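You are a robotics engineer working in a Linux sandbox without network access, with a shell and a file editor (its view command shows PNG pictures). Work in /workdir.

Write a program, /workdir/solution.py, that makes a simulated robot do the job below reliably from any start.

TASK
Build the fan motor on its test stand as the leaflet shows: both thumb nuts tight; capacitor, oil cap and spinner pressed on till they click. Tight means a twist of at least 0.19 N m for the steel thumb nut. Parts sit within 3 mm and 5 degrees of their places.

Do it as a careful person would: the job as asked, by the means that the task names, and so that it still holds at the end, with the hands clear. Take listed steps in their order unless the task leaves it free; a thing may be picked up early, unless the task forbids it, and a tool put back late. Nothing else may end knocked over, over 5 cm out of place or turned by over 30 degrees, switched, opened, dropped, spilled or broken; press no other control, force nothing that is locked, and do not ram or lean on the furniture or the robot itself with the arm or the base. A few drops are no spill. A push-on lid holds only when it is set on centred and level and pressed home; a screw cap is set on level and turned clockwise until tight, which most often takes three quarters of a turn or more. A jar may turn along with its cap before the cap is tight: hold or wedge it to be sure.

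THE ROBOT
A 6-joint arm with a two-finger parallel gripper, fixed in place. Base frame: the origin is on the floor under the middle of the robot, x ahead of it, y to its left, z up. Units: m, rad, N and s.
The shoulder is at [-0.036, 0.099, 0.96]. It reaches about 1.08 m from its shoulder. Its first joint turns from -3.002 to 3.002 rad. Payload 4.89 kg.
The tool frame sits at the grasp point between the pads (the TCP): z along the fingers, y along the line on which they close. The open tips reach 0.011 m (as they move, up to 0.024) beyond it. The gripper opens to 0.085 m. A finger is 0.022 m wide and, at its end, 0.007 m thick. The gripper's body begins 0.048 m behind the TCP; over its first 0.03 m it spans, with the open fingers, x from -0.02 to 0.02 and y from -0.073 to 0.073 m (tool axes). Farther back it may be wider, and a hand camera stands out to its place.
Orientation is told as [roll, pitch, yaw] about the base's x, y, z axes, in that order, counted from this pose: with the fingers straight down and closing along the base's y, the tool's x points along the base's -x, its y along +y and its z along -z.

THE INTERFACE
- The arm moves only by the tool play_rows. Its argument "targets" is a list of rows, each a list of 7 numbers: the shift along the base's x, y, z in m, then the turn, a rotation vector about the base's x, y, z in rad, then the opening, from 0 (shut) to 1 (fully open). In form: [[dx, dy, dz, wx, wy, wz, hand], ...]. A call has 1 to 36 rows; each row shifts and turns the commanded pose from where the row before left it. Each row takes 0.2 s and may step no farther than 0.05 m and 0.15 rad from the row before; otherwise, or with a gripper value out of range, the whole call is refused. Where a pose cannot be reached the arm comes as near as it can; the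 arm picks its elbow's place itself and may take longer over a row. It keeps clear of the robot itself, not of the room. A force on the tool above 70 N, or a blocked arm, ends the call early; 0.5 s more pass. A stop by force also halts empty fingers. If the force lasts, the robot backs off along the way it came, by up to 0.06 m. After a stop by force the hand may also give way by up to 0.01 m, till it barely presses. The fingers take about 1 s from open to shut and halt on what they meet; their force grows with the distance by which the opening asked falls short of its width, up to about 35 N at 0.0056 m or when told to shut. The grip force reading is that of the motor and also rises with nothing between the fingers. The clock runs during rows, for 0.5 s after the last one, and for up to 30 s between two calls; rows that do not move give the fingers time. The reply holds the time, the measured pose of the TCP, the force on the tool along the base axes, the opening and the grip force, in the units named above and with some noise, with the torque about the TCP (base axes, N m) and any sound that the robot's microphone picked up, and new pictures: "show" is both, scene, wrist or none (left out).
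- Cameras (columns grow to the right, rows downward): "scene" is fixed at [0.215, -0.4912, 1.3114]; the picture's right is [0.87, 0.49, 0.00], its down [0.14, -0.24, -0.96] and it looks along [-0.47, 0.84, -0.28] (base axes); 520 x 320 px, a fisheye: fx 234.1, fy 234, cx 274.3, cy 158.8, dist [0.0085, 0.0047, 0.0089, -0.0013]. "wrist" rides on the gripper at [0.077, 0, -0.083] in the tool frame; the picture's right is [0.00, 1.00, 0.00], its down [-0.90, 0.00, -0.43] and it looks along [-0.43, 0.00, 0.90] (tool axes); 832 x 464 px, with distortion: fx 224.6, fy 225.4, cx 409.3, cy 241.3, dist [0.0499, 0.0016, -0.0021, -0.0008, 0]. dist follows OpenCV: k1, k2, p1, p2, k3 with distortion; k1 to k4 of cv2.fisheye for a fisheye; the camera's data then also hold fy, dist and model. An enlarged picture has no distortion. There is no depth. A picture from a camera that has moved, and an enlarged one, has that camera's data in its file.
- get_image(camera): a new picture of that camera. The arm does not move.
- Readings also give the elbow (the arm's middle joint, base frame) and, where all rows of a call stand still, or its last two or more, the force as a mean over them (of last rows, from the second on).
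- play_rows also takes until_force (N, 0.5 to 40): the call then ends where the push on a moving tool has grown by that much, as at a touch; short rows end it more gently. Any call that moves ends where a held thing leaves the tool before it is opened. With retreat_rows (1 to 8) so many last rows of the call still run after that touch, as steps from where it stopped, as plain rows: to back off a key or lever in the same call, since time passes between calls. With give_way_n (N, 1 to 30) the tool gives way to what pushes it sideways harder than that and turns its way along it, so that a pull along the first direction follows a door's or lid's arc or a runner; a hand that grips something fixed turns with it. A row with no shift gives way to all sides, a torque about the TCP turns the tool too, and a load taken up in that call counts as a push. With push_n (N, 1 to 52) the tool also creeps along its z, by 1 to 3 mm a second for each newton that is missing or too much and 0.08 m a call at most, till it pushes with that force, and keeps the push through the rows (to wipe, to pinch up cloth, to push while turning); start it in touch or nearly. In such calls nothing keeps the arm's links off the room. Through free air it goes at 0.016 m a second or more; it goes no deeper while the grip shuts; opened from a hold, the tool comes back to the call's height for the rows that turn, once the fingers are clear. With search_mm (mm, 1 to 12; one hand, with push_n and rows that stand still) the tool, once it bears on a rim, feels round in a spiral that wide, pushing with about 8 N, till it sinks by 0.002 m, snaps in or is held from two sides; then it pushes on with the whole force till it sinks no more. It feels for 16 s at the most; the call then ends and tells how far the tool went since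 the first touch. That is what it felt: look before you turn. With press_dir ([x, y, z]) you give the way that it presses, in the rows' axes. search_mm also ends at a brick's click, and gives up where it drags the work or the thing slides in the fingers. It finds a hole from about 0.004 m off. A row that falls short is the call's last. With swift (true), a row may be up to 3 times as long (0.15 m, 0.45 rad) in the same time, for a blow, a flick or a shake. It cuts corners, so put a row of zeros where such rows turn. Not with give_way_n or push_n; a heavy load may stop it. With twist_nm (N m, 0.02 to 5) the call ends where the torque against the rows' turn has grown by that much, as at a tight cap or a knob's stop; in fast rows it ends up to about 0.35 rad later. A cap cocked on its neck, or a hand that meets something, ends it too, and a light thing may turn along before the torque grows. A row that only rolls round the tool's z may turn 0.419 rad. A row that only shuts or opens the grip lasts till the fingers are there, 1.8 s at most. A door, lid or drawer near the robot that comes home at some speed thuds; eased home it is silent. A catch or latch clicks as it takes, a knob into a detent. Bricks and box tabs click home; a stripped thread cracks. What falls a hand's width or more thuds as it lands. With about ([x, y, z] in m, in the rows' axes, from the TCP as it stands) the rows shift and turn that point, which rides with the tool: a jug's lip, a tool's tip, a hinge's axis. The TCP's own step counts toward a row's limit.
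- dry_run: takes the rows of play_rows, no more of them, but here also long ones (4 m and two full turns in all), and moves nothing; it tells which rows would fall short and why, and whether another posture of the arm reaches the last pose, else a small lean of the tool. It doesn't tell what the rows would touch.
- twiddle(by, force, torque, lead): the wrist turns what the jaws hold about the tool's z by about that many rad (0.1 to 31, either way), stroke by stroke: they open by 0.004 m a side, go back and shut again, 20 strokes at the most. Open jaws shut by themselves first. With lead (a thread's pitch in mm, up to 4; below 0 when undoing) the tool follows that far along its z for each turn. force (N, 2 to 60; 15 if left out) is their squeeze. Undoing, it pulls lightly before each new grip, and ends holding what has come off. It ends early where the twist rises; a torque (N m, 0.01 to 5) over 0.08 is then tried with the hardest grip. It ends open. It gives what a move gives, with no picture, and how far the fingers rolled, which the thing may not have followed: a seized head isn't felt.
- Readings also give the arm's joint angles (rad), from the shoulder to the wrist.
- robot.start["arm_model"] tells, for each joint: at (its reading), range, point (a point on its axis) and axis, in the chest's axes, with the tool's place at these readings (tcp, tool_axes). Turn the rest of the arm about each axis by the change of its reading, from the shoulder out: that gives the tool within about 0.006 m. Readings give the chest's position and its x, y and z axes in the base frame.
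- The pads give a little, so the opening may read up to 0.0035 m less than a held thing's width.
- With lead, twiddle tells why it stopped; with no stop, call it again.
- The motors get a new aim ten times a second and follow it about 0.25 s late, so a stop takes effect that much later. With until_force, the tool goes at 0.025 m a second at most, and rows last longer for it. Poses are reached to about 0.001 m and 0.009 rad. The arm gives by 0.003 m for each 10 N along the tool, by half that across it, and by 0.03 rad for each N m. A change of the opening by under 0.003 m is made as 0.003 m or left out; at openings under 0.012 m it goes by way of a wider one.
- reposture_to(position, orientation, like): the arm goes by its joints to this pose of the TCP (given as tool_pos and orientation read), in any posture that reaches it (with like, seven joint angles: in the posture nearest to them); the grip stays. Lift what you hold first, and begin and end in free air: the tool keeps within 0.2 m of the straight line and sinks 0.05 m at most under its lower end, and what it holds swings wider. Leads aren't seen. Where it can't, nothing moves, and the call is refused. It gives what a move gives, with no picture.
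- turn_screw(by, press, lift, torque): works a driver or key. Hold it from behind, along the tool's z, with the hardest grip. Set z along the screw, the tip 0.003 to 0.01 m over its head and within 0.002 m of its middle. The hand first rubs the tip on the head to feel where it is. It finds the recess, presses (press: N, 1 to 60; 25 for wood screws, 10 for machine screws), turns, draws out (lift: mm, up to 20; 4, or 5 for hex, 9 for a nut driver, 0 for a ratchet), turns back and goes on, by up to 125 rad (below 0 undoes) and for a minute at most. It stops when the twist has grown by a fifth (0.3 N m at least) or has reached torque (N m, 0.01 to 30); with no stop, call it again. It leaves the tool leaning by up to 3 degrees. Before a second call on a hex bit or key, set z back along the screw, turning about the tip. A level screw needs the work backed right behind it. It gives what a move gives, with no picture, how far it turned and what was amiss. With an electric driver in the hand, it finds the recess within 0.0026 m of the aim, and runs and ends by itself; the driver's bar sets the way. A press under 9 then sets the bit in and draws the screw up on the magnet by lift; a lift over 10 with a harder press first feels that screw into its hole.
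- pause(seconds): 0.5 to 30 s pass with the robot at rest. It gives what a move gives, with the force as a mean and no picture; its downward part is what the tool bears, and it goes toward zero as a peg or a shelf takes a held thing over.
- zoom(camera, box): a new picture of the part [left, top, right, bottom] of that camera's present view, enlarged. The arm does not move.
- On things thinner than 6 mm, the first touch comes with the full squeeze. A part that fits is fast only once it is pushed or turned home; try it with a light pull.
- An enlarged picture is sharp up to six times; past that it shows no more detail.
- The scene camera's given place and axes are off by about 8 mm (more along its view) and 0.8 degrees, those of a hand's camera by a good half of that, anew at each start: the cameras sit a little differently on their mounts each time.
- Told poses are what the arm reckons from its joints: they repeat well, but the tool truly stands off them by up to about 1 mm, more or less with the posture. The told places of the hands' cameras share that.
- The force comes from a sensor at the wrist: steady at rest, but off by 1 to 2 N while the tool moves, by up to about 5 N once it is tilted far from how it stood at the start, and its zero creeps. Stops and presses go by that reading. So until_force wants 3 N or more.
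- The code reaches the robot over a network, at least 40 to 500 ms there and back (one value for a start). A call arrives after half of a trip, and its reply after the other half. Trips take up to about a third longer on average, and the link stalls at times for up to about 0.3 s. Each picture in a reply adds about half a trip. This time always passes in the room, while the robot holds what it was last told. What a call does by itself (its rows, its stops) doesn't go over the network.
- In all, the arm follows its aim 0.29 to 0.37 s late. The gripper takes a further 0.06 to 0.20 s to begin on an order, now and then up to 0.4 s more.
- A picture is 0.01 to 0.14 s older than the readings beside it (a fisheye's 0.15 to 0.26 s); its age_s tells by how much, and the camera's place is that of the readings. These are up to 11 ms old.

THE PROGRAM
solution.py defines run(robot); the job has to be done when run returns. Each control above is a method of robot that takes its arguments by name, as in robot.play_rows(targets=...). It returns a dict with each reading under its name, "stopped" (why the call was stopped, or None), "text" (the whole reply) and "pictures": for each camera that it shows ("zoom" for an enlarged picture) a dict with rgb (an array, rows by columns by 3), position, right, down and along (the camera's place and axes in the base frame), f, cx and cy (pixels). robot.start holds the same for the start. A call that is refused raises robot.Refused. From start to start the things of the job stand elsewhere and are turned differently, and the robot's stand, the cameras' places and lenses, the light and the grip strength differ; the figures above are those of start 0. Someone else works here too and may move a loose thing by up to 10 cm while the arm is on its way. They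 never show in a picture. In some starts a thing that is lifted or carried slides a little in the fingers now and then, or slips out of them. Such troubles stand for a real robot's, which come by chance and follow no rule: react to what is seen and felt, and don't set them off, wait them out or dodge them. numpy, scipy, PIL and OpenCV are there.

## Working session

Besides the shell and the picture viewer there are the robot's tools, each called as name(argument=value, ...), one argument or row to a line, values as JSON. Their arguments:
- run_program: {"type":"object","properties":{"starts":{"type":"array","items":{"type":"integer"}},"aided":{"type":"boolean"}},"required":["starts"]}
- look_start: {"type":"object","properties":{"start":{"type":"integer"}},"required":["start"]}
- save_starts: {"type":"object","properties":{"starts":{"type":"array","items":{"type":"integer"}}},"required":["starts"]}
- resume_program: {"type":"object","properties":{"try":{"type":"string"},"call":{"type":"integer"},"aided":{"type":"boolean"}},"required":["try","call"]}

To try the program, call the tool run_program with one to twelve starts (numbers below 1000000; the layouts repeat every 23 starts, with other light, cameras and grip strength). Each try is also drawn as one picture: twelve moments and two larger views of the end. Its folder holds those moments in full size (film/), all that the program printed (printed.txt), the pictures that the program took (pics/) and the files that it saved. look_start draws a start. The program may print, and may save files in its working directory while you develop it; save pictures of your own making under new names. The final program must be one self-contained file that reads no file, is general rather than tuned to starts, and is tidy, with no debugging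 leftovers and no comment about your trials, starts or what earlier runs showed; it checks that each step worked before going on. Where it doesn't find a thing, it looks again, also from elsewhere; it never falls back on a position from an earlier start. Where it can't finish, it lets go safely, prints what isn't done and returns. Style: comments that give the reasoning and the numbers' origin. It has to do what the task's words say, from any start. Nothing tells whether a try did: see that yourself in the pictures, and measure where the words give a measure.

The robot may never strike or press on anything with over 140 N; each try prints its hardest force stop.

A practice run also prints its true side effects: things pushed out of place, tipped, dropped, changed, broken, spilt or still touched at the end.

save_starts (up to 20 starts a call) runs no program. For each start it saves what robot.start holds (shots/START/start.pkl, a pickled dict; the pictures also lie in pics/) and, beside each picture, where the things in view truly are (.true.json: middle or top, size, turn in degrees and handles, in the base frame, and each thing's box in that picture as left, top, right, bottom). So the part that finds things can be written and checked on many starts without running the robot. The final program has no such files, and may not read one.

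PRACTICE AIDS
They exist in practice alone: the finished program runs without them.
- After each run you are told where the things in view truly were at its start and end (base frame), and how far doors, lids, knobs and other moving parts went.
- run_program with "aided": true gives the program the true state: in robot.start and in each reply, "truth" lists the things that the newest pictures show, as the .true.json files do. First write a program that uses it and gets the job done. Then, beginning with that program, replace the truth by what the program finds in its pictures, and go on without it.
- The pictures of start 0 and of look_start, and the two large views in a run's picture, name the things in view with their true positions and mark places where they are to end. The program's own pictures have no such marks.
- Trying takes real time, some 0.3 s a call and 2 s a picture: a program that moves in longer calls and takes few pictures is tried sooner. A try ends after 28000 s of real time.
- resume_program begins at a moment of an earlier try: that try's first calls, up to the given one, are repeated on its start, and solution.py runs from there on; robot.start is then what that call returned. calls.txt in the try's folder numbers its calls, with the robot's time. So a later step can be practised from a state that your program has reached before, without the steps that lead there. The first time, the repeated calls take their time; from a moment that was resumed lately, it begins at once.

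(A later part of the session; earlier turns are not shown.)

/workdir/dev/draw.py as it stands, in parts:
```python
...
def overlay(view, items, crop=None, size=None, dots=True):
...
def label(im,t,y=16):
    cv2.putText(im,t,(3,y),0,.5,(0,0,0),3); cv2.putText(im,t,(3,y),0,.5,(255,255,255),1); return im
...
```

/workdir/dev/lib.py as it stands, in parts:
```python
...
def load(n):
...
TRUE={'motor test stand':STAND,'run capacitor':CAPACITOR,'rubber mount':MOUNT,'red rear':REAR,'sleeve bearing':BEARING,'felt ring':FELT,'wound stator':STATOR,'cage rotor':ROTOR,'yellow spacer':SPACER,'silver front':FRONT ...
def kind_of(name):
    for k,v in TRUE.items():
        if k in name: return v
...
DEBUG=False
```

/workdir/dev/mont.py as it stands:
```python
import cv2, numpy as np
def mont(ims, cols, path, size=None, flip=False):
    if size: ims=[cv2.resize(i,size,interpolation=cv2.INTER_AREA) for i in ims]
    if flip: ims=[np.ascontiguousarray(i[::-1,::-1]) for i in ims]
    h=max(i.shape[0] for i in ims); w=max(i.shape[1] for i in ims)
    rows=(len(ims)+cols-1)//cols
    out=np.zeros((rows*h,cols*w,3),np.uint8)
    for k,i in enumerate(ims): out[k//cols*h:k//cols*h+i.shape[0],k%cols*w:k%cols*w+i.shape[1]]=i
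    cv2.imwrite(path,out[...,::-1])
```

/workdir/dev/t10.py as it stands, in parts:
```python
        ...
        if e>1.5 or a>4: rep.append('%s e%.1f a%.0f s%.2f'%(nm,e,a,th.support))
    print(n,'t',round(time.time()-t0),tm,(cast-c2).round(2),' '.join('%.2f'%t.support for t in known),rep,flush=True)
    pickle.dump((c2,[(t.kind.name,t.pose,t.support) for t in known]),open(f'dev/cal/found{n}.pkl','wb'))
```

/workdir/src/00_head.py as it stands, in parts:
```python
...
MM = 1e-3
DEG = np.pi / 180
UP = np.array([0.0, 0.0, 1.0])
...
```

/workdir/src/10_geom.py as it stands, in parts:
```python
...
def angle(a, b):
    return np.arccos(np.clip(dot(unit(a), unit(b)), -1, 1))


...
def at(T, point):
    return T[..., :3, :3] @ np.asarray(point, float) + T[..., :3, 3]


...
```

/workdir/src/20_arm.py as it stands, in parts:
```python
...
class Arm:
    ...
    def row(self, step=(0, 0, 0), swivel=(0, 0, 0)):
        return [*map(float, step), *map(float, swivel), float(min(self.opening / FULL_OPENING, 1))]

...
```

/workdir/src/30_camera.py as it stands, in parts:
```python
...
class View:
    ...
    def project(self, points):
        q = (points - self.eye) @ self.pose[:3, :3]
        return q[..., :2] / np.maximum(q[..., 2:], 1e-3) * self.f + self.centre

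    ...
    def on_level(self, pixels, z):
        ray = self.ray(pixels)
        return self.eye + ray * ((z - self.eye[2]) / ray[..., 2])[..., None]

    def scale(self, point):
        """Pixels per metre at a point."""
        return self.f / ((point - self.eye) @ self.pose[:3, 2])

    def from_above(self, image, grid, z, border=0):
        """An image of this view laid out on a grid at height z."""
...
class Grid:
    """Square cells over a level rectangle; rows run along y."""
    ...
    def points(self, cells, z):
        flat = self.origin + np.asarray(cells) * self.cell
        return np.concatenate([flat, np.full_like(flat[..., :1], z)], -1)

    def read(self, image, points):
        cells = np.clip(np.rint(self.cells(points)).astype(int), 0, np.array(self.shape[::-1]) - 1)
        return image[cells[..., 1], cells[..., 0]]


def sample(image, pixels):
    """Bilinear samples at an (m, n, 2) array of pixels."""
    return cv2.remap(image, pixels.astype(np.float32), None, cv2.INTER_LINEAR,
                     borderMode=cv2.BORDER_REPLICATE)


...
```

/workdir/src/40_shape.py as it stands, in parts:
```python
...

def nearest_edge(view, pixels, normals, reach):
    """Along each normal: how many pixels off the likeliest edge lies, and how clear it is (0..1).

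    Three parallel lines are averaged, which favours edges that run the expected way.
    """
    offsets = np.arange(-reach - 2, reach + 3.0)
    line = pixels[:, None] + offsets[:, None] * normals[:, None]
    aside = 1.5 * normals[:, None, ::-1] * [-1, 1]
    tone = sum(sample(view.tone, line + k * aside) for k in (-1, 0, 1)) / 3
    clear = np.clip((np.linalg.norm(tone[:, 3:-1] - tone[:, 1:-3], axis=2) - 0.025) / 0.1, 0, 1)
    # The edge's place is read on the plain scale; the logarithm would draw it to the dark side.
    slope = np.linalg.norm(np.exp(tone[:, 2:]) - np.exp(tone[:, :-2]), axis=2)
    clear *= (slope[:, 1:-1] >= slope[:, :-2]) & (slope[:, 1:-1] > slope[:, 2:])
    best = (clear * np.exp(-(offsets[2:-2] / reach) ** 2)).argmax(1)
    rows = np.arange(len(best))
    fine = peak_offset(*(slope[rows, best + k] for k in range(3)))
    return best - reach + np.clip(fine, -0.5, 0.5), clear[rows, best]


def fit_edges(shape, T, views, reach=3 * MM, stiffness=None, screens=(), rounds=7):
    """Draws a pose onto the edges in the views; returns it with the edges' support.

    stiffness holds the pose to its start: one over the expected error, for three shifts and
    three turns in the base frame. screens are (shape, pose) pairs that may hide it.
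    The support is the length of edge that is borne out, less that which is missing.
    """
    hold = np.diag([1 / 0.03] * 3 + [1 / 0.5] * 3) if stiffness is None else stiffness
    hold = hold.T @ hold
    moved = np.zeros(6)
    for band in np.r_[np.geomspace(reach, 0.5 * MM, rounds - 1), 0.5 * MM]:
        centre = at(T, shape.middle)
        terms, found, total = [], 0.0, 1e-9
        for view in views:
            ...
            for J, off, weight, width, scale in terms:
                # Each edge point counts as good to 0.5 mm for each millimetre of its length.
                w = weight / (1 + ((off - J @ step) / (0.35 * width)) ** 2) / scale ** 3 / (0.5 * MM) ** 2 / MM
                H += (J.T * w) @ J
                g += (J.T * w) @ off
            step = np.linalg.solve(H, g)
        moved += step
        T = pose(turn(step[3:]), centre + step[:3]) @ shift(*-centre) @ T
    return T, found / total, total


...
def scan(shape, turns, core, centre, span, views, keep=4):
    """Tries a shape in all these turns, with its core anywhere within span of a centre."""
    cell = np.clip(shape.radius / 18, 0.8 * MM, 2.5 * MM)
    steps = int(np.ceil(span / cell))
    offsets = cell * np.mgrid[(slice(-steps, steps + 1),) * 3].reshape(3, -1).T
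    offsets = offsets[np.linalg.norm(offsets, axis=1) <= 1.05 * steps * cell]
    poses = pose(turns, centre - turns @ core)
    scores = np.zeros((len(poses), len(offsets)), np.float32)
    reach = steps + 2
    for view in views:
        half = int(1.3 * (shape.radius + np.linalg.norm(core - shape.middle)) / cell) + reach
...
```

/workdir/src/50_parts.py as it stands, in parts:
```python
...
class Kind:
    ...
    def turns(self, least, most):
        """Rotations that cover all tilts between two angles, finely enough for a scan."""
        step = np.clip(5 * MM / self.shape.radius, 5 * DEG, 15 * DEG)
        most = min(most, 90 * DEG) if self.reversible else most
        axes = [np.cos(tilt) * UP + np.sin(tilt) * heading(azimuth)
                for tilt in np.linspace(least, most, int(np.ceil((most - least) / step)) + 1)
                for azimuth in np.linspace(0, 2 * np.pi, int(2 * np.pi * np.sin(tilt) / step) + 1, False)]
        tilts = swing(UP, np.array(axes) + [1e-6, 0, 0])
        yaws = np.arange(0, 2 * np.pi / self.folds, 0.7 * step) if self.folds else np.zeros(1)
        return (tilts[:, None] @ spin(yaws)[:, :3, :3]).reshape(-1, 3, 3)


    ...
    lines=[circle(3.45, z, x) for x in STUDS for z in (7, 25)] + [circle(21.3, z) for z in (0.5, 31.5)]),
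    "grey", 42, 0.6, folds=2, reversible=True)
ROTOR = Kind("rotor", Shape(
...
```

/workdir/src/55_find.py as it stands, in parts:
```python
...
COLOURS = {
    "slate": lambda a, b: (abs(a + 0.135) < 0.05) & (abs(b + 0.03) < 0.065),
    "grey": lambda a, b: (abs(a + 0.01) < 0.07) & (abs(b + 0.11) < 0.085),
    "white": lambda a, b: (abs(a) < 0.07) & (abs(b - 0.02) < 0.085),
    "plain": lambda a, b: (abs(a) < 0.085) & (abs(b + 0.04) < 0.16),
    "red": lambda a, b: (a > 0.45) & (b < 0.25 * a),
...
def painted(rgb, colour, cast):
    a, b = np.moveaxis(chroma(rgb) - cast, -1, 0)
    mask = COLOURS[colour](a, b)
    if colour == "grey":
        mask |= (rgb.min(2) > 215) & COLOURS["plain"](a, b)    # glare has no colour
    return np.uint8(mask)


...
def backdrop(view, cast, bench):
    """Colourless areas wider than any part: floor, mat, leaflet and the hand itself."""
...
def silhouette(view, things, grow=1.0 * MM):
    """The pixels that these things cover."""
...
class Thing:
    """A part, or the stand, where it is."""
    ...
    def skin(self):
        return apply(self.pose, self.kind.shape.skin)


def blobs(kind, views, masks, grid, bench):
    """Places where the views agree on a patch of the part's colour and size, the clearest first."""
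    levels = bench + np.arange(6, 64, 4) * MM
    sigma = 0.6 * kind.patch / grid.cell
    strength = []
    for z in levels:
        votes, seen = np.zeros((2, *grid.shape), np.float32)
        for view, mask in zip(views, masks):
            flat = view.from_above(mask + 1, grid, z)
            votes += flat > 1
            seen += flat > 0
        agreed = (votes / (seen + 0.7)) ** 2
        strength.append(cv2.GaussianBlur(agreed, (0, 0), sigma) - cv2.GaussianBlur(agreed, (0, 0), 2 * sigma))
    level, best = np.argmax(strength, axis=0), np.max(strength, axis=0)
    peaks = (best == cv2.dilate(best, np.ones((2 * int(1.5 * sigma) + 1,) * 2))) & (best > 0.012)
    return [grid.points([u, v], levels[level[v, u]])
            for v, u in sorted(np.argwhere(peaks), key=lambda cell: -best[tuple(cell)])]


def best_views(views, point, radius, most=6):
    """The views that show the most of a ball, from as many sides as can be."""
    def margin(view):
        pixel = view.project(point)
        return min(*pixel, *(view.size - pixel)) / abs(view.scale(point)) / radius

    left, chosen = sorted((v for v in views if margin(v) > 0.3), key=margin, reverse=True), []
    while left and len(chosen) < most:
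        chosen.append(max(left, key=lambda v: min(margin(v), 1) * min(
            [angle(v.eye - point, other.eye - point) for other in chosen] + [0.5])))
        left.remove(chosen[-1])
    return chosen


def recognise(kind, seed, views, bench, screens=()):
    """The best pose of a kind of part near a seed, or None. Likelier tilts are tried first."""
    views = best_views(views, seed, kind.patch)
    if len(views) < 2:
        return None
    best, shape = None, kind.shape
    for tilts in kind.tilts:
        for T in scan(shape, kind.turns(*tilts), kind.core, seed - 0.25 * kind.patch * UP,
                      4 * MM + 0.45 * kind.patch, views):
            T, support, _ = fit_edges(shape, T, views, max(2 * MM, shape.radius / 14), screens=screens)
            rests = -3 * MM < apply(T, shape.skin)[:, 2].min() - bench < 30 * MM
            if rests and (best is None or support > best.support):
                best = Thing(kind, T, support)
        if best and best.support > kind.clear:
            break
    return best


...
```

```bash
cd /workdir && python3 - <<'E'
s=open('src/55_find.py').read()
s=s.replace('''    "pine":''','''    "copper": lambda a, b: (a > 0.5) & (b > 0.55 * a) & (b < a + 0.2),
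    "pine":''')
s=s[:s.index("def blobs")]+'''def blobs(kind, views, masks, grid, bench):
    """Places where the views agree on a patch of the part's colour and size, the clearest first.

    The masks hold 1 where the colour shows on the backdrop and 2 where it shows elsewhere.
    """
    levels = bench + np.arange(6, 64, 4) * MM
    sigma = 0.6 * kind.patch / grid.cell
    strength = []
    for z in levels:
        seen, loose, votes = np.zeros((3, *grid.shape), np.float32)
        for view, mask in zip(views, masks):
            flat = view.from_above(mask + 1, grid, z)
            seen += flat > 0
            loose += flat > 1
            votes += flat > 2
        patch = cv2.GaussianBlur((votes / (seen + 0.7)) ** 2, (0, 0), sigma)
        around = cv2.GaussianBlur((loose / (seen + 0.7)) ** 2, (0, 0), 2 * sigma)
        strength.append((patch - around) * (seen > 1))
    level, best = np.argmax(strength, axis=0), np.max(strength, axis=0)
    peaks = (best == cv2.dilate(best, np.ones((2 * int(1.5 * sigma) + 1,) * 2))) & (best > 0.008)
    return [grid.points([u, v], levels[level[v, u]])
            for v, u in sorted(np.argwhere(peaks), key=lambda cell: -best[tuple(cell)])]


def best_views(views, point, radius, most=5):
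    """The views that show the most of a ball, from as many sides as can be."""
    def margin(view):
        pixel = view.project(point)
        return min(*pixel, *(view.size - pixel)) / abs(view.scale(point)) / radius

    left, chosen = sorted((v for v in views if margin(v) > 0.3), key=margin, reverse=True), []
    while left and len(chosen) < most:
        chosen.append(max(left, key=lambda v: min(margin(v), 1) * min(
            [angle(v.eye - point, other.eye - point) for other in chosen] + [0.5])))
        left.remove(chosen[-1])
    return chosen


def colour_contrast(thing, masks):
    """How much more of its colour shows within a thing's outline than just around it."""
    gains = []
    for view, mask in masks.items():
        inner = silhouette(view, [thing], 0)
        outer = silhouette(view, [thing], 5 * MM) & ~silhouette(view, [thing], 2 * MM)
        if inner.any() and outer.any():
            gains.append(np.mean(mask[inner > 0] > 0) - np.mean(mask[outer > 0] > 0))
    return np.mean(gains) if gains else 0.0


def screens_near(point, radius, things):
    return [(t.kind.shape, t.pose) for t in things
            if np.linalg.norm(at(t.pose, t.kind.shape.middle) - point) < t.kind.shape.radius + radius + 0.02]


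def recognise(kind, tilts, seed, masks, bench, known):
    """The best pose of a kind of part near a seed, or None."""
    shape, views = kind.shape, best_views(masks, seed, kind.patch)
    if len(views) < 2:
        return None
    screens, things = screens_near(seed, shape.radius, known), []
    for T in scan(shape, kind.turns(*tilts), kind.core, seed - 0.25 * kind.patch * UP,
                  4 * MM + 0.4 * kind.patch, views):
        thing = Thing(kind, *fit_edges(shape, T, views, max(2 * MM, shape.radius / 14), screens=screens))
        if -3 * MM < thing.skin[:, 2].min() - bench < 30 * MM:
            things.append(thing)
    best = max(things, key=lambda thing: thing.support, default=None)
    if DEBUG and best: print('   ', kind.name, np.round(np.array(tilts)/DEG), seed.round(3), round(best.support, 2), round(colour_contrast(best, {view: masks[view] for view in views}),2))
    if best: best.cc = colour_contrast(best, {view: masks[view] for view in views})
    if best and best.support > 0.7 * kind.clear and colour_contrast(
            best, {view: masks[view] for view in views}) > 0.08:
        return best
    return None


def find(kind, count, views, grid, bench, cast, known):
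    """Up to count parts of a kind, other than the known things. Likelier tilts are tried first."""
    masks = {}
    for view in views:
        weight = 2 - backdrop(view, cast, bench) if kind.colour in ("grey", "white") else 2
        masks[view] = (painted(view.rgb, kind.colour, cast) & ~silhouette(view, known)) * weight
    seeds, found = blobs(kind, views, masks.values(), grid, bench), []
    for k, tilts in enumerate(kind.tilts):
        for seed in seeds[:count + (2 if k else 6)]:
            thing = recognise(kind, tilts, seed, masks, bench, known)
            if thing is None:
                continue
            rivals = [t for t in found if np.linalg.norm(t.centre - thing.centre) < kind.patch]
            if all(rival.support < thing.support for rival in rivals):
                found = [t for t in found if t not in rivals] + [thing]
            found.sort(key=lambda t: -t.support)
            if len(found) >= count and found[count - 1].support > kind.clear:
                return found[:count]
    return found[:count]


'''
open('src/55_find.py','w').write(s)
s=open('src/40_shape.py').read()
s=s.replace("return T, found / total, total","return T, found / total").replace("0.8 * MM, 2.5 * MM)","0.8 * MM, 3 * MM)")
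s=s.replace("The support is the length of edge that is borne out, less that which is missing.","The support is the share of its edges that the views bear out.")
open('src/40_shape.py','w').write(s)
s=open('src/50_parts.py').read()
s=s.replace("step = np.clip(5 * MM / self.shape.radius, 5 * DEG, 15 * DEG)","fine = np.clip(6 * MM / self.shape.radius, 4 * DEG, 15 * DEG)\n        step = 1.8 * fine if self.folds else fine").replace("self.folds, 0.7 * step)","self.folds, fine)")
s=s.replace('"grey", 42, 0.6, folds=2, reversible=True)','"copper", 34, 0.6, folds=2, reversible=True, core=20)')
open('src/50_parts.py','w').write(s)
s=open('dev/t10.py').read()
s=s.replace("' '.join('%.2f'%t.support for t in known)","'\\n  ',' '.join('%s%d/%d'%(t.kind.name.split()[-1][:3],100*t.support,100*t.cc) for t in known)")
open('dev/t10.py','w').write(s)
E
export OMP_NUM_THREADS=1 OPENBLAS_NUM_THREADS=1; python3 dev/t10.py 0 -v
```

```text
    test stand [0. 0.] [0.538 0.61  0.767] 0.71 0.84
    fan blade [ 0. 20.] [0.814 0.376 0.775] 0.8 0.9
    red bracket [ 0. 20.] [0.44  0.676 0.771] 0.81 0.86
    capacitor [  0. 180.] [0.48  0.93  0.783] 0.75 0.6
    spacer [  0. 180.] [0.664 0.634 0.771] 0.82 0.89
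    felt ring [  0. 180.] [0.706 0.768 0.775] 0.52 0.43
    felt ring [  0. 180.] [0.308 1.058 0.803] 0.6 0.49
    felt ring [  0. 180.] [0.652 0.806 0.779] 0.47 0.19
    felt ring [  0. 180.] [0.318 0.778 0.779] 0.9 0.73
    felt ring [  0. 180.] [0.272 0.818 0.779] 0.9 0.74
    stator [ 0. 20.] [0.45  0.788 0.799] 0.73 0.15
    silver bracket [ 0. 20.] [0.348 0.862 0.787] 0.73 0.77
    oil cap [  0. 180.] [0.664 0.296 0.787] 0.85 0.62
    rotor [  0. 180.] [0.688 0.514 0.815] 0.56 0.54
    thumb nut [  0. 180.] [0.65  0.48  0.787] 0.81 0.57
    thumb nut [  0. 180.] [0.582 0.378 0.787] 0.72 0.66
    rubber mount [  0. 180.] [0.42  0.738 0.783] 0.82 0.42
    rubber mount [  0. 180.] [0.34  0.736 0.783] 0.82 0.41
    spinner [  0. 180.] [0.308 1.056 0.803] 0.68 0.48
    bearing [  0. 180.] [0.374 0.724 0.775] 0.77 0.72
    bearing [  0. 180.] [0.394 0.768 0.771] 0.81 0.72
0 t 53 [5, 4, 2, 2, 5, 4, 5, 4, 5, 4, 3, 3, 3] [-0.  0.] 
   sta70/83 bla79/90 bra80/86 cap74/59 spa81/88 rin90/72 rin90/73 sta72/14 bra73/77 cap85/62 rot56/53 nut81/57 nut72/66 mou82/41 mou81/41 spi67/48 bea80/72 bea76/71 []
```

```bash
cd /workdir && python3 - <<'E'
s=open('src/40_shape.py').read()
a=s.index("def nearest_edge"); b=s.index("    # The edge's place")
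s=s[:a]+'''def nearest_edge(view, pixels, normals, reach):
    """Along each normal: how many pixels off the likeliest edge lies, and how clear it is (0..1)."""
    offsets = np.arange(-reach - 2, reach + 3.0)
    line = pixels[:, None] + offsets[:, None] * normals[:, None]
    left, middle, right = (sample(view.tone, line + k * normals[:, None, ::-1] * [-1, 1])
                           for k in (-2, 0, 2))
    tone = (left + middle + right) / 3
    across = np.linalg.norm(tone[:, 3:-1] - tone[:, 1:-3], axis=2)
    along = np.linalg.norm((right - left)[:, 2:-2], axis=2) / 2
    # Grain makes steps of up to 0.025; an edge more than some 25 degrees askew is another one.
    clear = np.clip((across - 0.025) / 0.1, 0, 1) * np.clip(2.5 - 4 * along / (across + 1e-6), 0, 1)
'''+s[b:]
open('src/40_shape.py','w').write(s)
s=open('src/55_find.py').read()
s=s.replace('''    "pine":''','''    "ground": lambda a, b: (a > 0.085) & (b > 0.45 * a + 0.08) | COLOURS["slate"](a, b),
    "pine":''')
a=s.index("def colour_contrast"); b=s.index("def screens_near")
s=s[:a]+'''def stands_out(thing, views, cast, known):
    """Whether a thing shows its colour, and wood or the stand shows around it."""
    contrast, ground = [], []
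    for view in views:
        inner = silhouette(view, [thing], 0) > 0
        outer = silhouette(view, [thing], 7 * MM) > silhouette(view, [thing], 2 * MM)
        if inner.any() and outer.any():
            colour = painted(view.rgb, thing.kind.colour, cast)
            contrast.append(colour[inner].mean() - colour[outer].mean())
            ground.append((painted(view.rgb, "ground", cast) | silhouette(view, known))[outer].mean())
    thing.cc = np.mean(contrast), np.mean(ground)
    return len(ground) > 0 and np.mean(contrast) > 0.06 and np.mean(ground) > 0.35


'''+s[b:]
s=s.replace("def recognise(kind, tilts, seed, masks, bench, known):","def recognise(kind, tilts, seed, views, bench, cast, known):").replace("best_views(masks, seed","best_views(views, seed")
a=s.index("    if DEBUG and best"); b=s.index("def find(")
s=s[:a]+'''    if DEBUG and best: print('   ', kind.name, np.round(np.array(tilts)/DEG), seed.round(3), round(best.support, 2), stands_out(best, views, cast, known), np.round(best.cc,2))
    if best and best.support > 0.7 * kind.clear and stands_out(best, views, cast, known):
        return best
    return None


'''+s[b:]
s=s.replace("masks = {}","masks = []").replace("masks[view] = (painted(view.rgb, kind.colour, cast) & ~silhouette(view, known)) * weight","masks.append((painted(view.rgb, kind.colour, cast) & ~silhouette(view, known)) * weight)").replace("masks.values()","masks").replace("seed, masks, bench, known)","seed, views, bench, cast, known)")
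open('src/55_find.py','w').write(s)
s=open('dev/t10.py').read()
s=s.replace("'%s%d/%d'","'%s%d/%d/%d'").replace("100*t.cc)","*(100*np.array(t.cc)))")
open('dev/t10.py','w').write(s)
E
export OMP_NUM_THREADS=1 OPENBLAS_NUM_THREADS=1; (python3 dev/t10.py $(seq 0 2 22) > /tmp/a.txt 2>&1 &  python3 dev/t10.py $(seq 1 2 22) > /tmp/b.txt 2>&1; wait); cat /tmp/a.txt /tmp/b.txt
```

```text
Still running in the background as job /tmp/bash_jobs.1000/d498f5db643e (pid 2528).
```

```bash
cd /workdir; cat /tmp/a.txt /tmp/b.txt | sed 's/\[[0-9, ]*\] \[[-0-9. ]*\]//' | paste - - | sed 's#/[0-9]*/[0-9]*##g'; echo; cat /tmp/a.txt /tmp/b.txt | tr ' ' '\n' | grep '/' | awk -F/ '{k=substr($1,1,3); if(!(k in a)||$2<a[k])a[k]=$2; if(!(k in b)||$3<b[k])b[k]=$3} END{for(k in a)printf "%s %s %s; ", k,a[k],b[k]}'
```

```text
0 t 86  	   sta68 bla76 bra77 cap61 spa76 rin90 rin89 sta61 bra69 cap80 rot48 nut73 nut68 mou77 mou76 spi66 bea75 bea66 []
2 t 70  	   sta71 bla77 bra75 cap73 spa79 rin89 rin89 sta60 bra74 cap88 rot44 mou85 mou82 spi66 bea82 bea71 ['MISSING thumb nut']
4 t 83  	   sta73 bla83 bra77 cap74 spa81 rin93 rin91 sta66 bra77 cap91 rot55 nut85 nut81 mou91 mou87 spi83 bea86 bea77 []
6 t 125  	   sta67 bla75 bra72 cap58 spa56 rin82 sta55 bra59 cap81 rot37 nut76 nut74 mou77 mou73 spi68 bea71 bea69 ['MISSING felt ring', 'felt ring e60.0 a2 s0.83']
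8 t 70  	   sta74 bla79 bra75 cap70 spa79 rin91 sta59 bra75 cap85 rot55 nut85 nut81 mou84 mou83 spi84 bea79 bea55 ['MISSING felt ring', 'felt ring e60.0 a1 s0.91']
10 t 57  	   sta69 bla81 bra74 cap74 spa70 rin87 rin60 sta63 bra71 cap88 rot55 nut87 nut85 mou88 mou83 spi63 bea77 bea76 ['felt ring e60.0 a1 s0.88', 'spinner e1.5 a21 s0.64']
12 t 58  	   sta67 bla79 bra73 cap65 spa55 rin89 rin88 sta60 bra67 cap87 rot48 nut80 nut74 mou83 mou73 spi84 bea81 bea78 []
14 t 75  	   sta74 bla82 bra76 cap73 spa75 rin88 rin76 sta65 bra70 cap79 rot48 nut83 nut82 mou85 mou84 spi53 bea86 bea81 ['felt ring e60.0 a0 s0.88', 'spinner e0.0 a25 s0.54']
16 t 71  	   sta77 bla79 bra74 cap72 spa79 rin92 rin91 sta64 bra69 cap89 rot44 nut83 nut82 mou85 spi54 bea83 bea83 ['MISSING rubber mount', 'spinner e0.0 a24 s0.54', 'rubber mount e242.9 a89 s0.86']
18 t 63  	   sta73 bla80 bra76 cap73 spa84 rin93 rin93 sta63 bra73 cap85 rot51 nut85 nut82 mou93 mou90 spi70 bea87 bea84 []
20 t 103  	   sta68 bla79 bra73 cap69 spa82 rin89 rin87 sta61 bra66 cap87 rot37 nut84 nut79 mou81 mou81 spi46 bea78 bea69 ['spinner e5.7 a165 s0.46']
22 t 71  	   sta71 bla81 bra78 cap74 spa81 rin91 rin88 sta63 bra70 cap91 rot54 nut77 mou84 mou81 bea90 bea81 ['MISSING thumb nut', 'MISSING spinner', 'thumb nut e157.9 a6 s0.78']
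1 t 72  	   sta72 bla82 bra78 cap69 spa82 rin91 rin89 sta61 bra72 cap92 rot50 nut84 nut82 mou85 mou84 spi66 bea84 bea80 []
3 t 67  	   sta71 bla79 bra72 cap74 spa79 rin92 rin90 sta63 bra72 cap83 rot56 nut79 nut76 mou79 mou67 spi58 bea78 bea78 []
5 t 106  	   sta74 bla80 bra78 cap69 spa84 rin91 rin90 sta66 cap90 rot52 nut84 nut82 mou84 mou74 spi54 bea90 bea84 ['MISSING silver bracket']
7 t 56  	   sta75 bla83 bra78 cap74 spa78 rin93 rin93 sta65 bra71 cap91 rot59 nut46 mou91 mou84 spi76 bea85 bea84 ['MISSING thumb nut', 'thumb nut e375.1 a92 s0.46', 'thumb nut e613.5 a45 s0.46', 'spinner e0.0 a4 s0.77']
9 t 84  	   sta69 bla76 bra70 cap66 spa74 rin88 rin87 sta57 bra64 cap82 rot41 nut75 nut46 mou80 mou79 bea76 bea69 ['MISSING spinner', 'thumb nut e1.6 a179 s0.46']
11 t 51  	   sta73 bla83 bra78 cap72 spa81 rin93 rin93 sta66 bra78 cap84 rot55 nut88 nut86 mou88 mou85 spi76 bea82 bea81 []
13 t 57  	   sta67 bla80 bra77 cap69 spa80 rin87 rin86 sta60 bra74 cap83 rot53 nut81 nut80 mou87 mou86 spi63 bea82 ['MISSING bearing', 'bearing e233.4 a89 s0.83']
15 t 55  	   sta75 bla83 bra81 cap68 spa83 rin92 rin52 sta63 bra74 cap91 rot56 nut85 nut84 mou87 mou86 spi53 bea83 bea53 ['bearing e2.3 a21 s0.53', 'felt ring e60.0 a1 s0.93']
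17 t 67  	   sta73 bla81 bra80 cap68 spa82 rin89 rin73 sta61 bra71 cap86 rot48 nut75 nut59 mou65 spi85 bea82 bea82 ['MISSING rubber mount', 'rubber mount e57.3 a89 s0.65', 'felt ring e60.0 a0 s0.90', 'rotor e1.5 a1 s0.49', 'thumb nut e278.3 a8 s0.76']
19 t 67  	   sta72 bla81 bra78 cap72 spa80 rin92 rin92 sta60 bra71 cap89 rot53 nut81 nut78 mou86 mou85 spi90 bea83 bea78 []
21 t 76  	   sta69 bla82 bra75 cap69 spa74 rin92 rin51 sta62 bra71 cap83 rot39 nut80 nut75 mou88 mou86 spi78 bea83 bea78 ['felt ring e60.1 a0 s0.93']

cap 46 49; nut 39 39; rot 27 67; spa 57 79; rin 23 36; mou 33 92; bla 90 61; sta 13 76; bea 43 98; spi 33 75; bra 70 97; 
```

```bash
cd /workdir && cat > dev/t12.py <<'E'
from draw import *
ims=[]
for a in sys.argv[1:]:
    n,key=a.split(':'); n=int(n); d=load(n); cast,found=pickle.load(open(f'dev/cal/found{n}.pkl','rb'))
    for nm,T,s,t in pickle.load(open(f'dev/cal/fit{n}.pkl','rb')):
        K=kind_of(t['name'])
        if key not in nm or any(k==nm and np.linalg.norm(at(P,K.core)-at(T,K.core))<.002 and angle(P[:3,2],T[:3,2])<.3 for k,P,_ in found): continue
        c=at(T,K.core); vs=best_views(d['survey'],c,K.patch,4); row=[]
        for v in vs:
            row.append(label(overlay(v,[],(c,K.shape.radius*1.8),160),a))
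            rgb=v.rgb; m=painted(rgb,K.colour,cast)*(2-backdrop(v,cast,d['z'])); v.rgb=np.dstack([m*120]*3); row.append(overlay(v,[],(c,K.shape.radius*1.8),160)); v.rgb=rgb
        ims+=row+[np.zeros((160,160,3),np.uint8)]*(6-len(row)) if len(row)<6 else row[:6]
        print(a,c.round(3),len(vs),round(fit_edges(K.shape,T,vs,2*MM)[1],2))
mont(ims,12,'pics/v.png')
E
export OMP_NUM_THREADS=1 OPENBLAS_NUM_THREADS=1; python3 dev/t12.py 6:felt 14:felt 16:mount 17:mount 22:nut 7:nut 9:nut 17:nut 13:bear 15:bear 5:silver 20:spinner
```

```text
6:felt [0.202 0.754 0.779] 4 0.82
14:felt [0.35  0.676 0.779] 4 0.91
16:mount [0.471 0.867 0.769] 4 0.47
17:mount [0.19  0.674 0.776] 3 0.83
22:nut [0.507 0.302 0.774] 0 0.0
7:nut [0.52  0.573 0.773] 4 0.57
7:nut [0.685 0.36  0.782] 2 0.85
9:nut [0.686 0.614 0.772] 4 0.46
17:nut [0.495 0.323 0.774] 1 0.75
13:bear [0.392 0.809 0.768] 3 0.46
15:bear [0.229 0.789 0.777] 4 0.84
5:silver [0.452 0.755 0.776] 4 0.68
20:spinner [0.565 0.381 0.781] 4 0.68
```

View /workdir/pics/v.png

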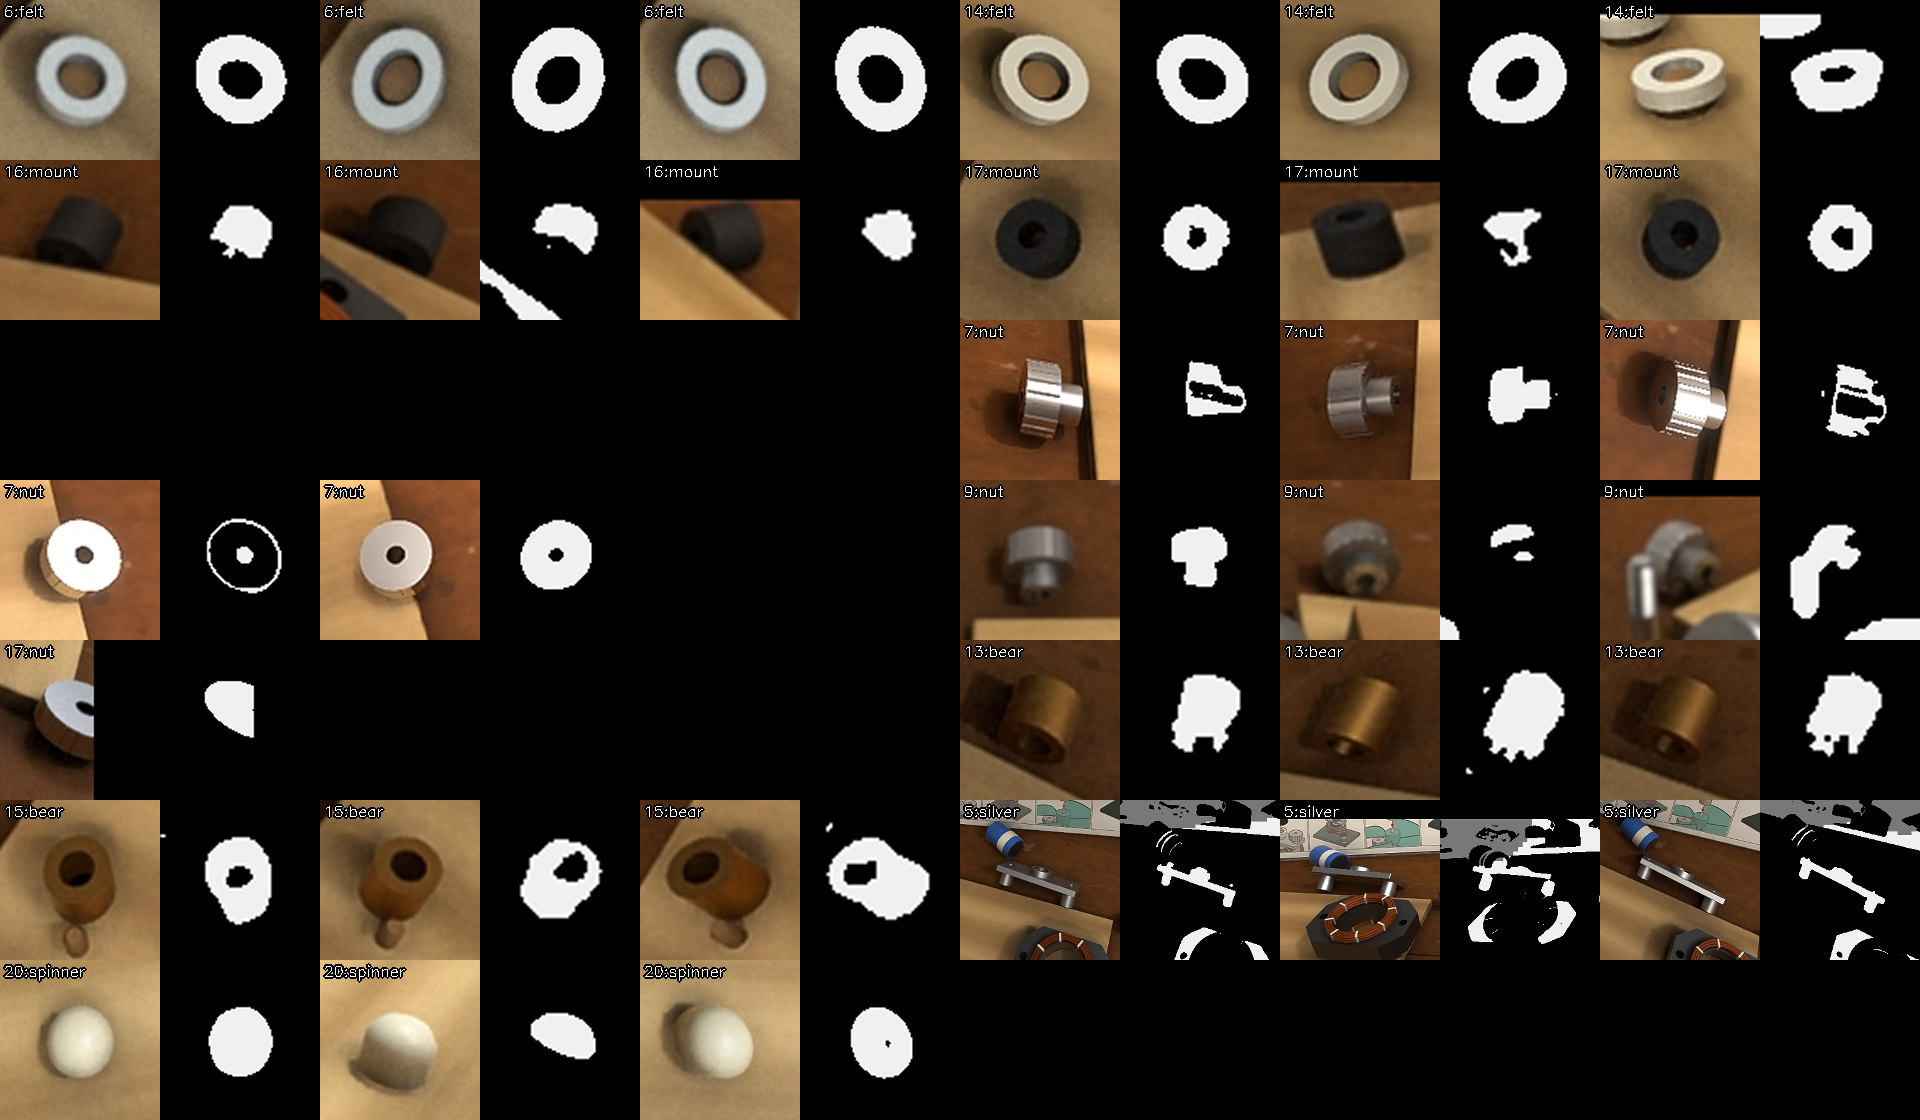

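```bash
cd /workdir && cat >> dev/lib.py <<'E'
BYNAME={k.name:k for k in TRUE.values()}
def known_of(n):
    cast,f=pickle.load(open(f'/workdir/dev/cal/found{n}.pkl','rb')); k=[Thing(BYNAME[a],T,s) for a,T,s in f if s>.8*BYNAME[a].clear or a=='rotor']
    for nm,T,s,t in pickle.load(open(f'/workdir/dev/cal/fit{n}.pkl','rb')):
        th=Thing(BYNAME[nm],T)
        if all(np.linalg.norm(th.centre-o.centre)>.008 for o in k): k.append(th)
    return cast,k
E
cat > dev/t13.py <<'E'
from draw import *
def relief(views, grid, bench, known):
    ims=[]
    for v in views:
        s=v.scale(v.on_level(v.size/2,bench))
        t=cv2.GaussianBlur(v.tone.mean(2),(0,0),0.5*MM*s)
        free=1-silhouette(v,known,1.5*MM)
        w=np.float32(free)
        t=np.clip(t-cv2.GaussianBlur(t*w,(0,0),2.5*MM*s)/(cv2.GaussianBlur(w,(0,0),2.5*MM*s)+1e-4),-.12,.12)
        ims.append(np.where(free>0,t,np.nan).astype(np.float32))
    levels=np.r_[np.arange(0,40,1.5),np.arange(40,130,2.5)]*MM; sc=[]
    for z in levels:
        n,s1,s2=np.zeros((3,*grid.shape),np.float32)
        for v,im in zip(views,ims):
            f=v.from_above(im,grid,bench+z,np.nan); ok=np.uint8(f==f)
            cv2.accumulate(f,s1,ok); cv2.accumulateSquare(f,s2,ok); cv2.accumulate(ok,n)
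        m=np.maximum(n,2)
        cov=(s1*s1-s2)/(m*(m-1))*(n>2); var=s2/m
        sc.append(cv2.GaussianBlur(cov,(0,0),2.0)/(cv2.GaussianBlur(var,(0,0),2.0)+0.012**2))
    sc=np.array(sc)
    return levels,sc
ims=[]
for n in map(int,sys.argv[1:]):
    d=load(n); cast,known=known_of(n); vs=d['survey']; t0=time.time()
    P=np.array([k.centre for k in known]); grid=Grid(P.min(0)-.08,P.max(0)+.1,1.0*MM)
    L,sc=relief(vs,grid,d['z'],known); print(time.time()-t0,grid.shape)
    best=sc.max(0); h=L[sc.argmax(0)]/MM; flat=np.maximum(sc[0],sc[6])
    col=cv2.applyColorMap(np.uint8(np.clip(h/40,0,1)*255),cv2.COLORMAP_TURBO)[...,::-1]*((best>.5)&((best>flat+.25)|(best<flat+1e-3)))[...,None]
    fl=[v.from_above(v.rgb,grid,d['z']+.009).astype(np.float32) for v in vs[:13]]; o=sum(fl)/np.maximum(sum((f.sum(2)>0)*1. for f in fl),1)[...,None]
    ims+=[np.uint8(o)[::-1],np.uint8(col)[::-1]]
mont(ims,2,'pics/v.png')
E
export OMP_NUM_THREADS=1 OPENBLAS_NUM_THREADS=1; python3 dev/t13.py 0 6
```

```text
18.629497289657593 (852, 727)
14.117016553878784 (804, 746)
```

View /workdir/pics/v.png

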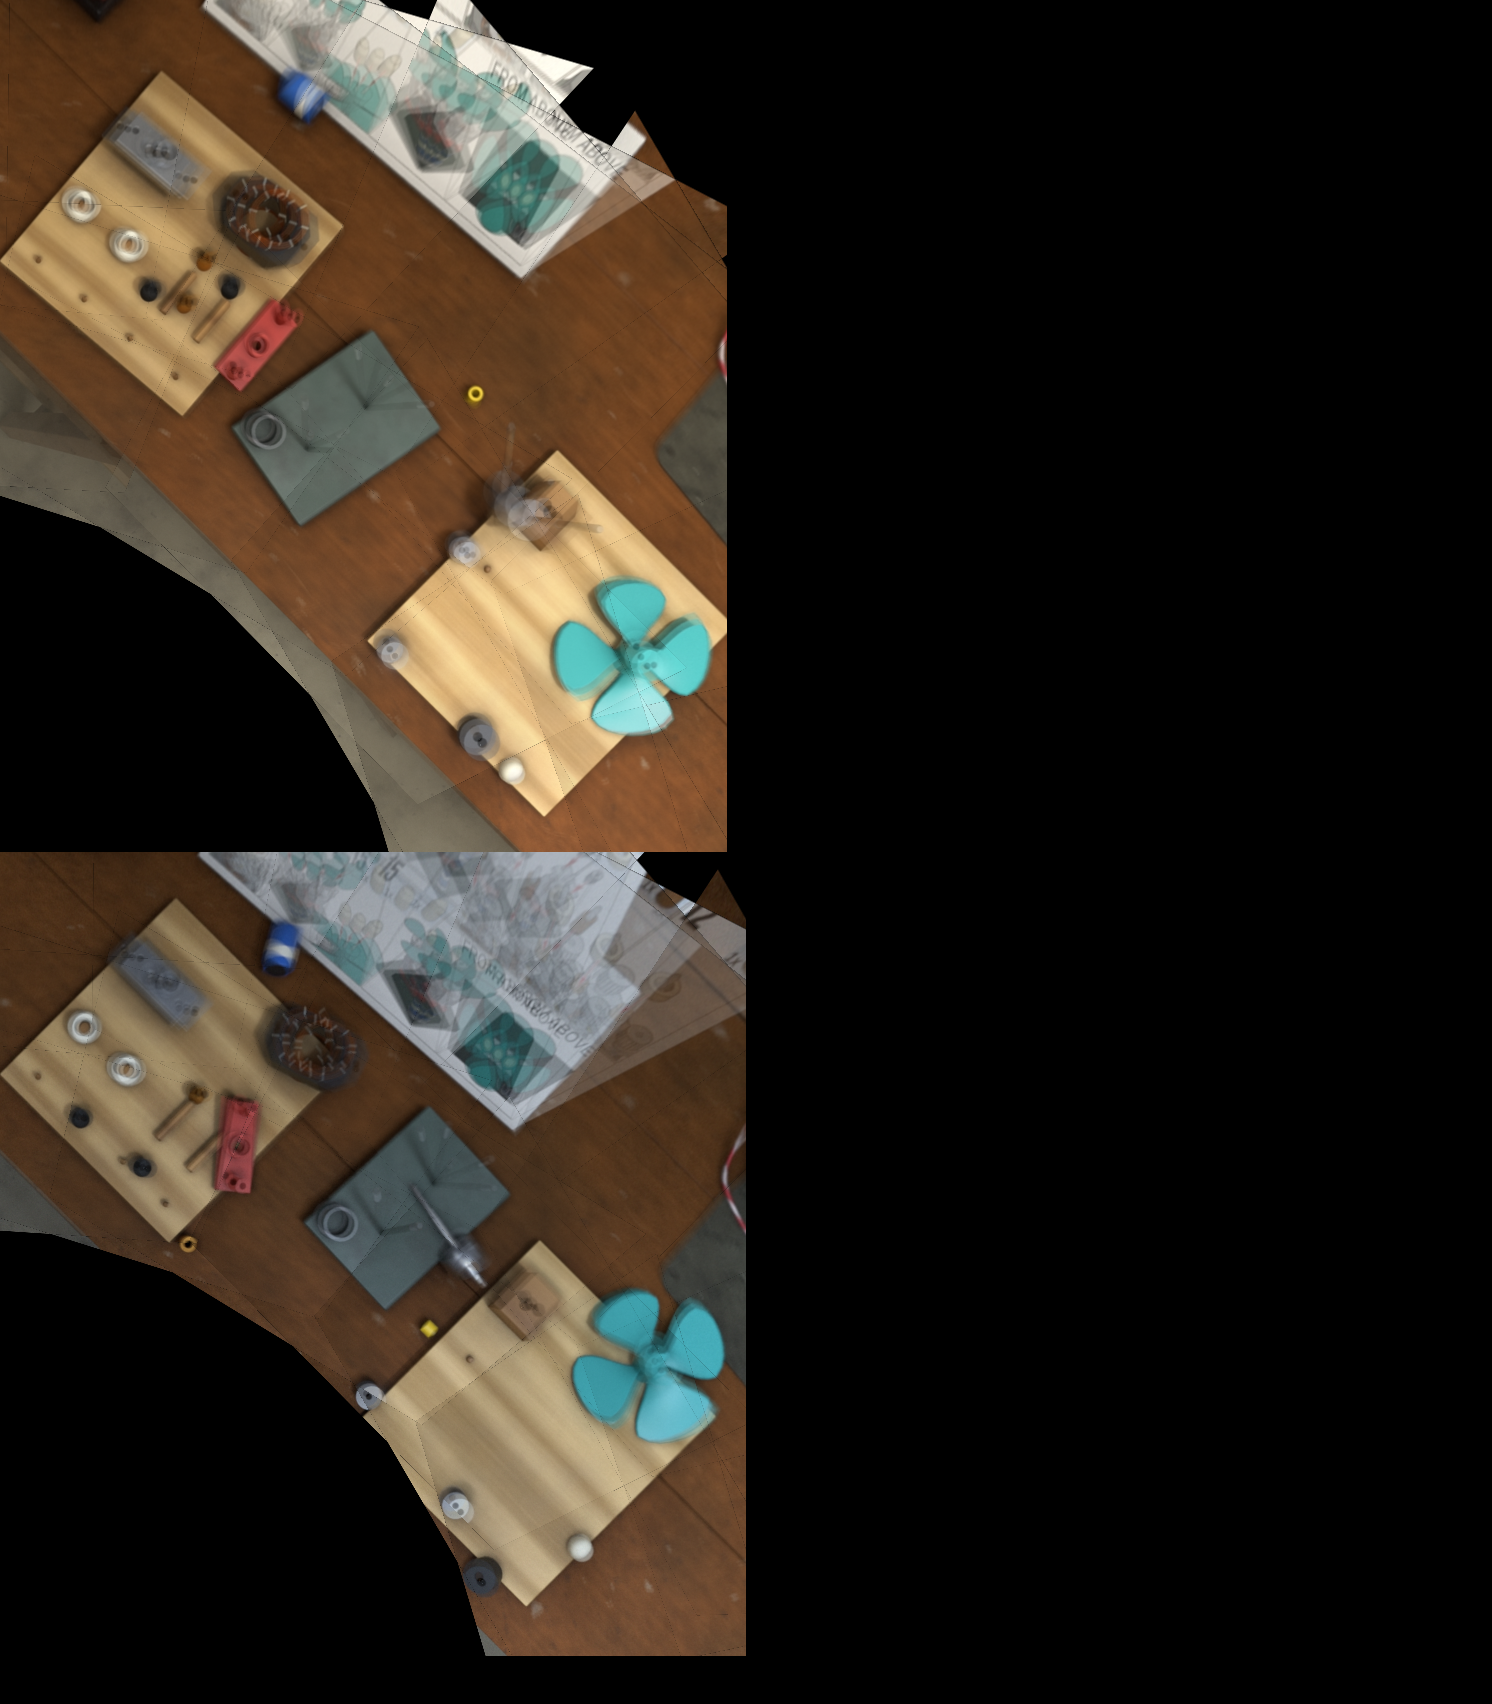

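```bash
cd /workdir && sed -i 's/ok=np.uint8(f==f)/ok=np.uint8(f==f); f=np.nan_to_num(f)/' dev/t13.py && export OMP_NUM_THREADS=1 OPENBLAS_NUM_THREADS=1; python3 dev/t13.py 6
```

```text
12.460435152053833 (804, 746)
```

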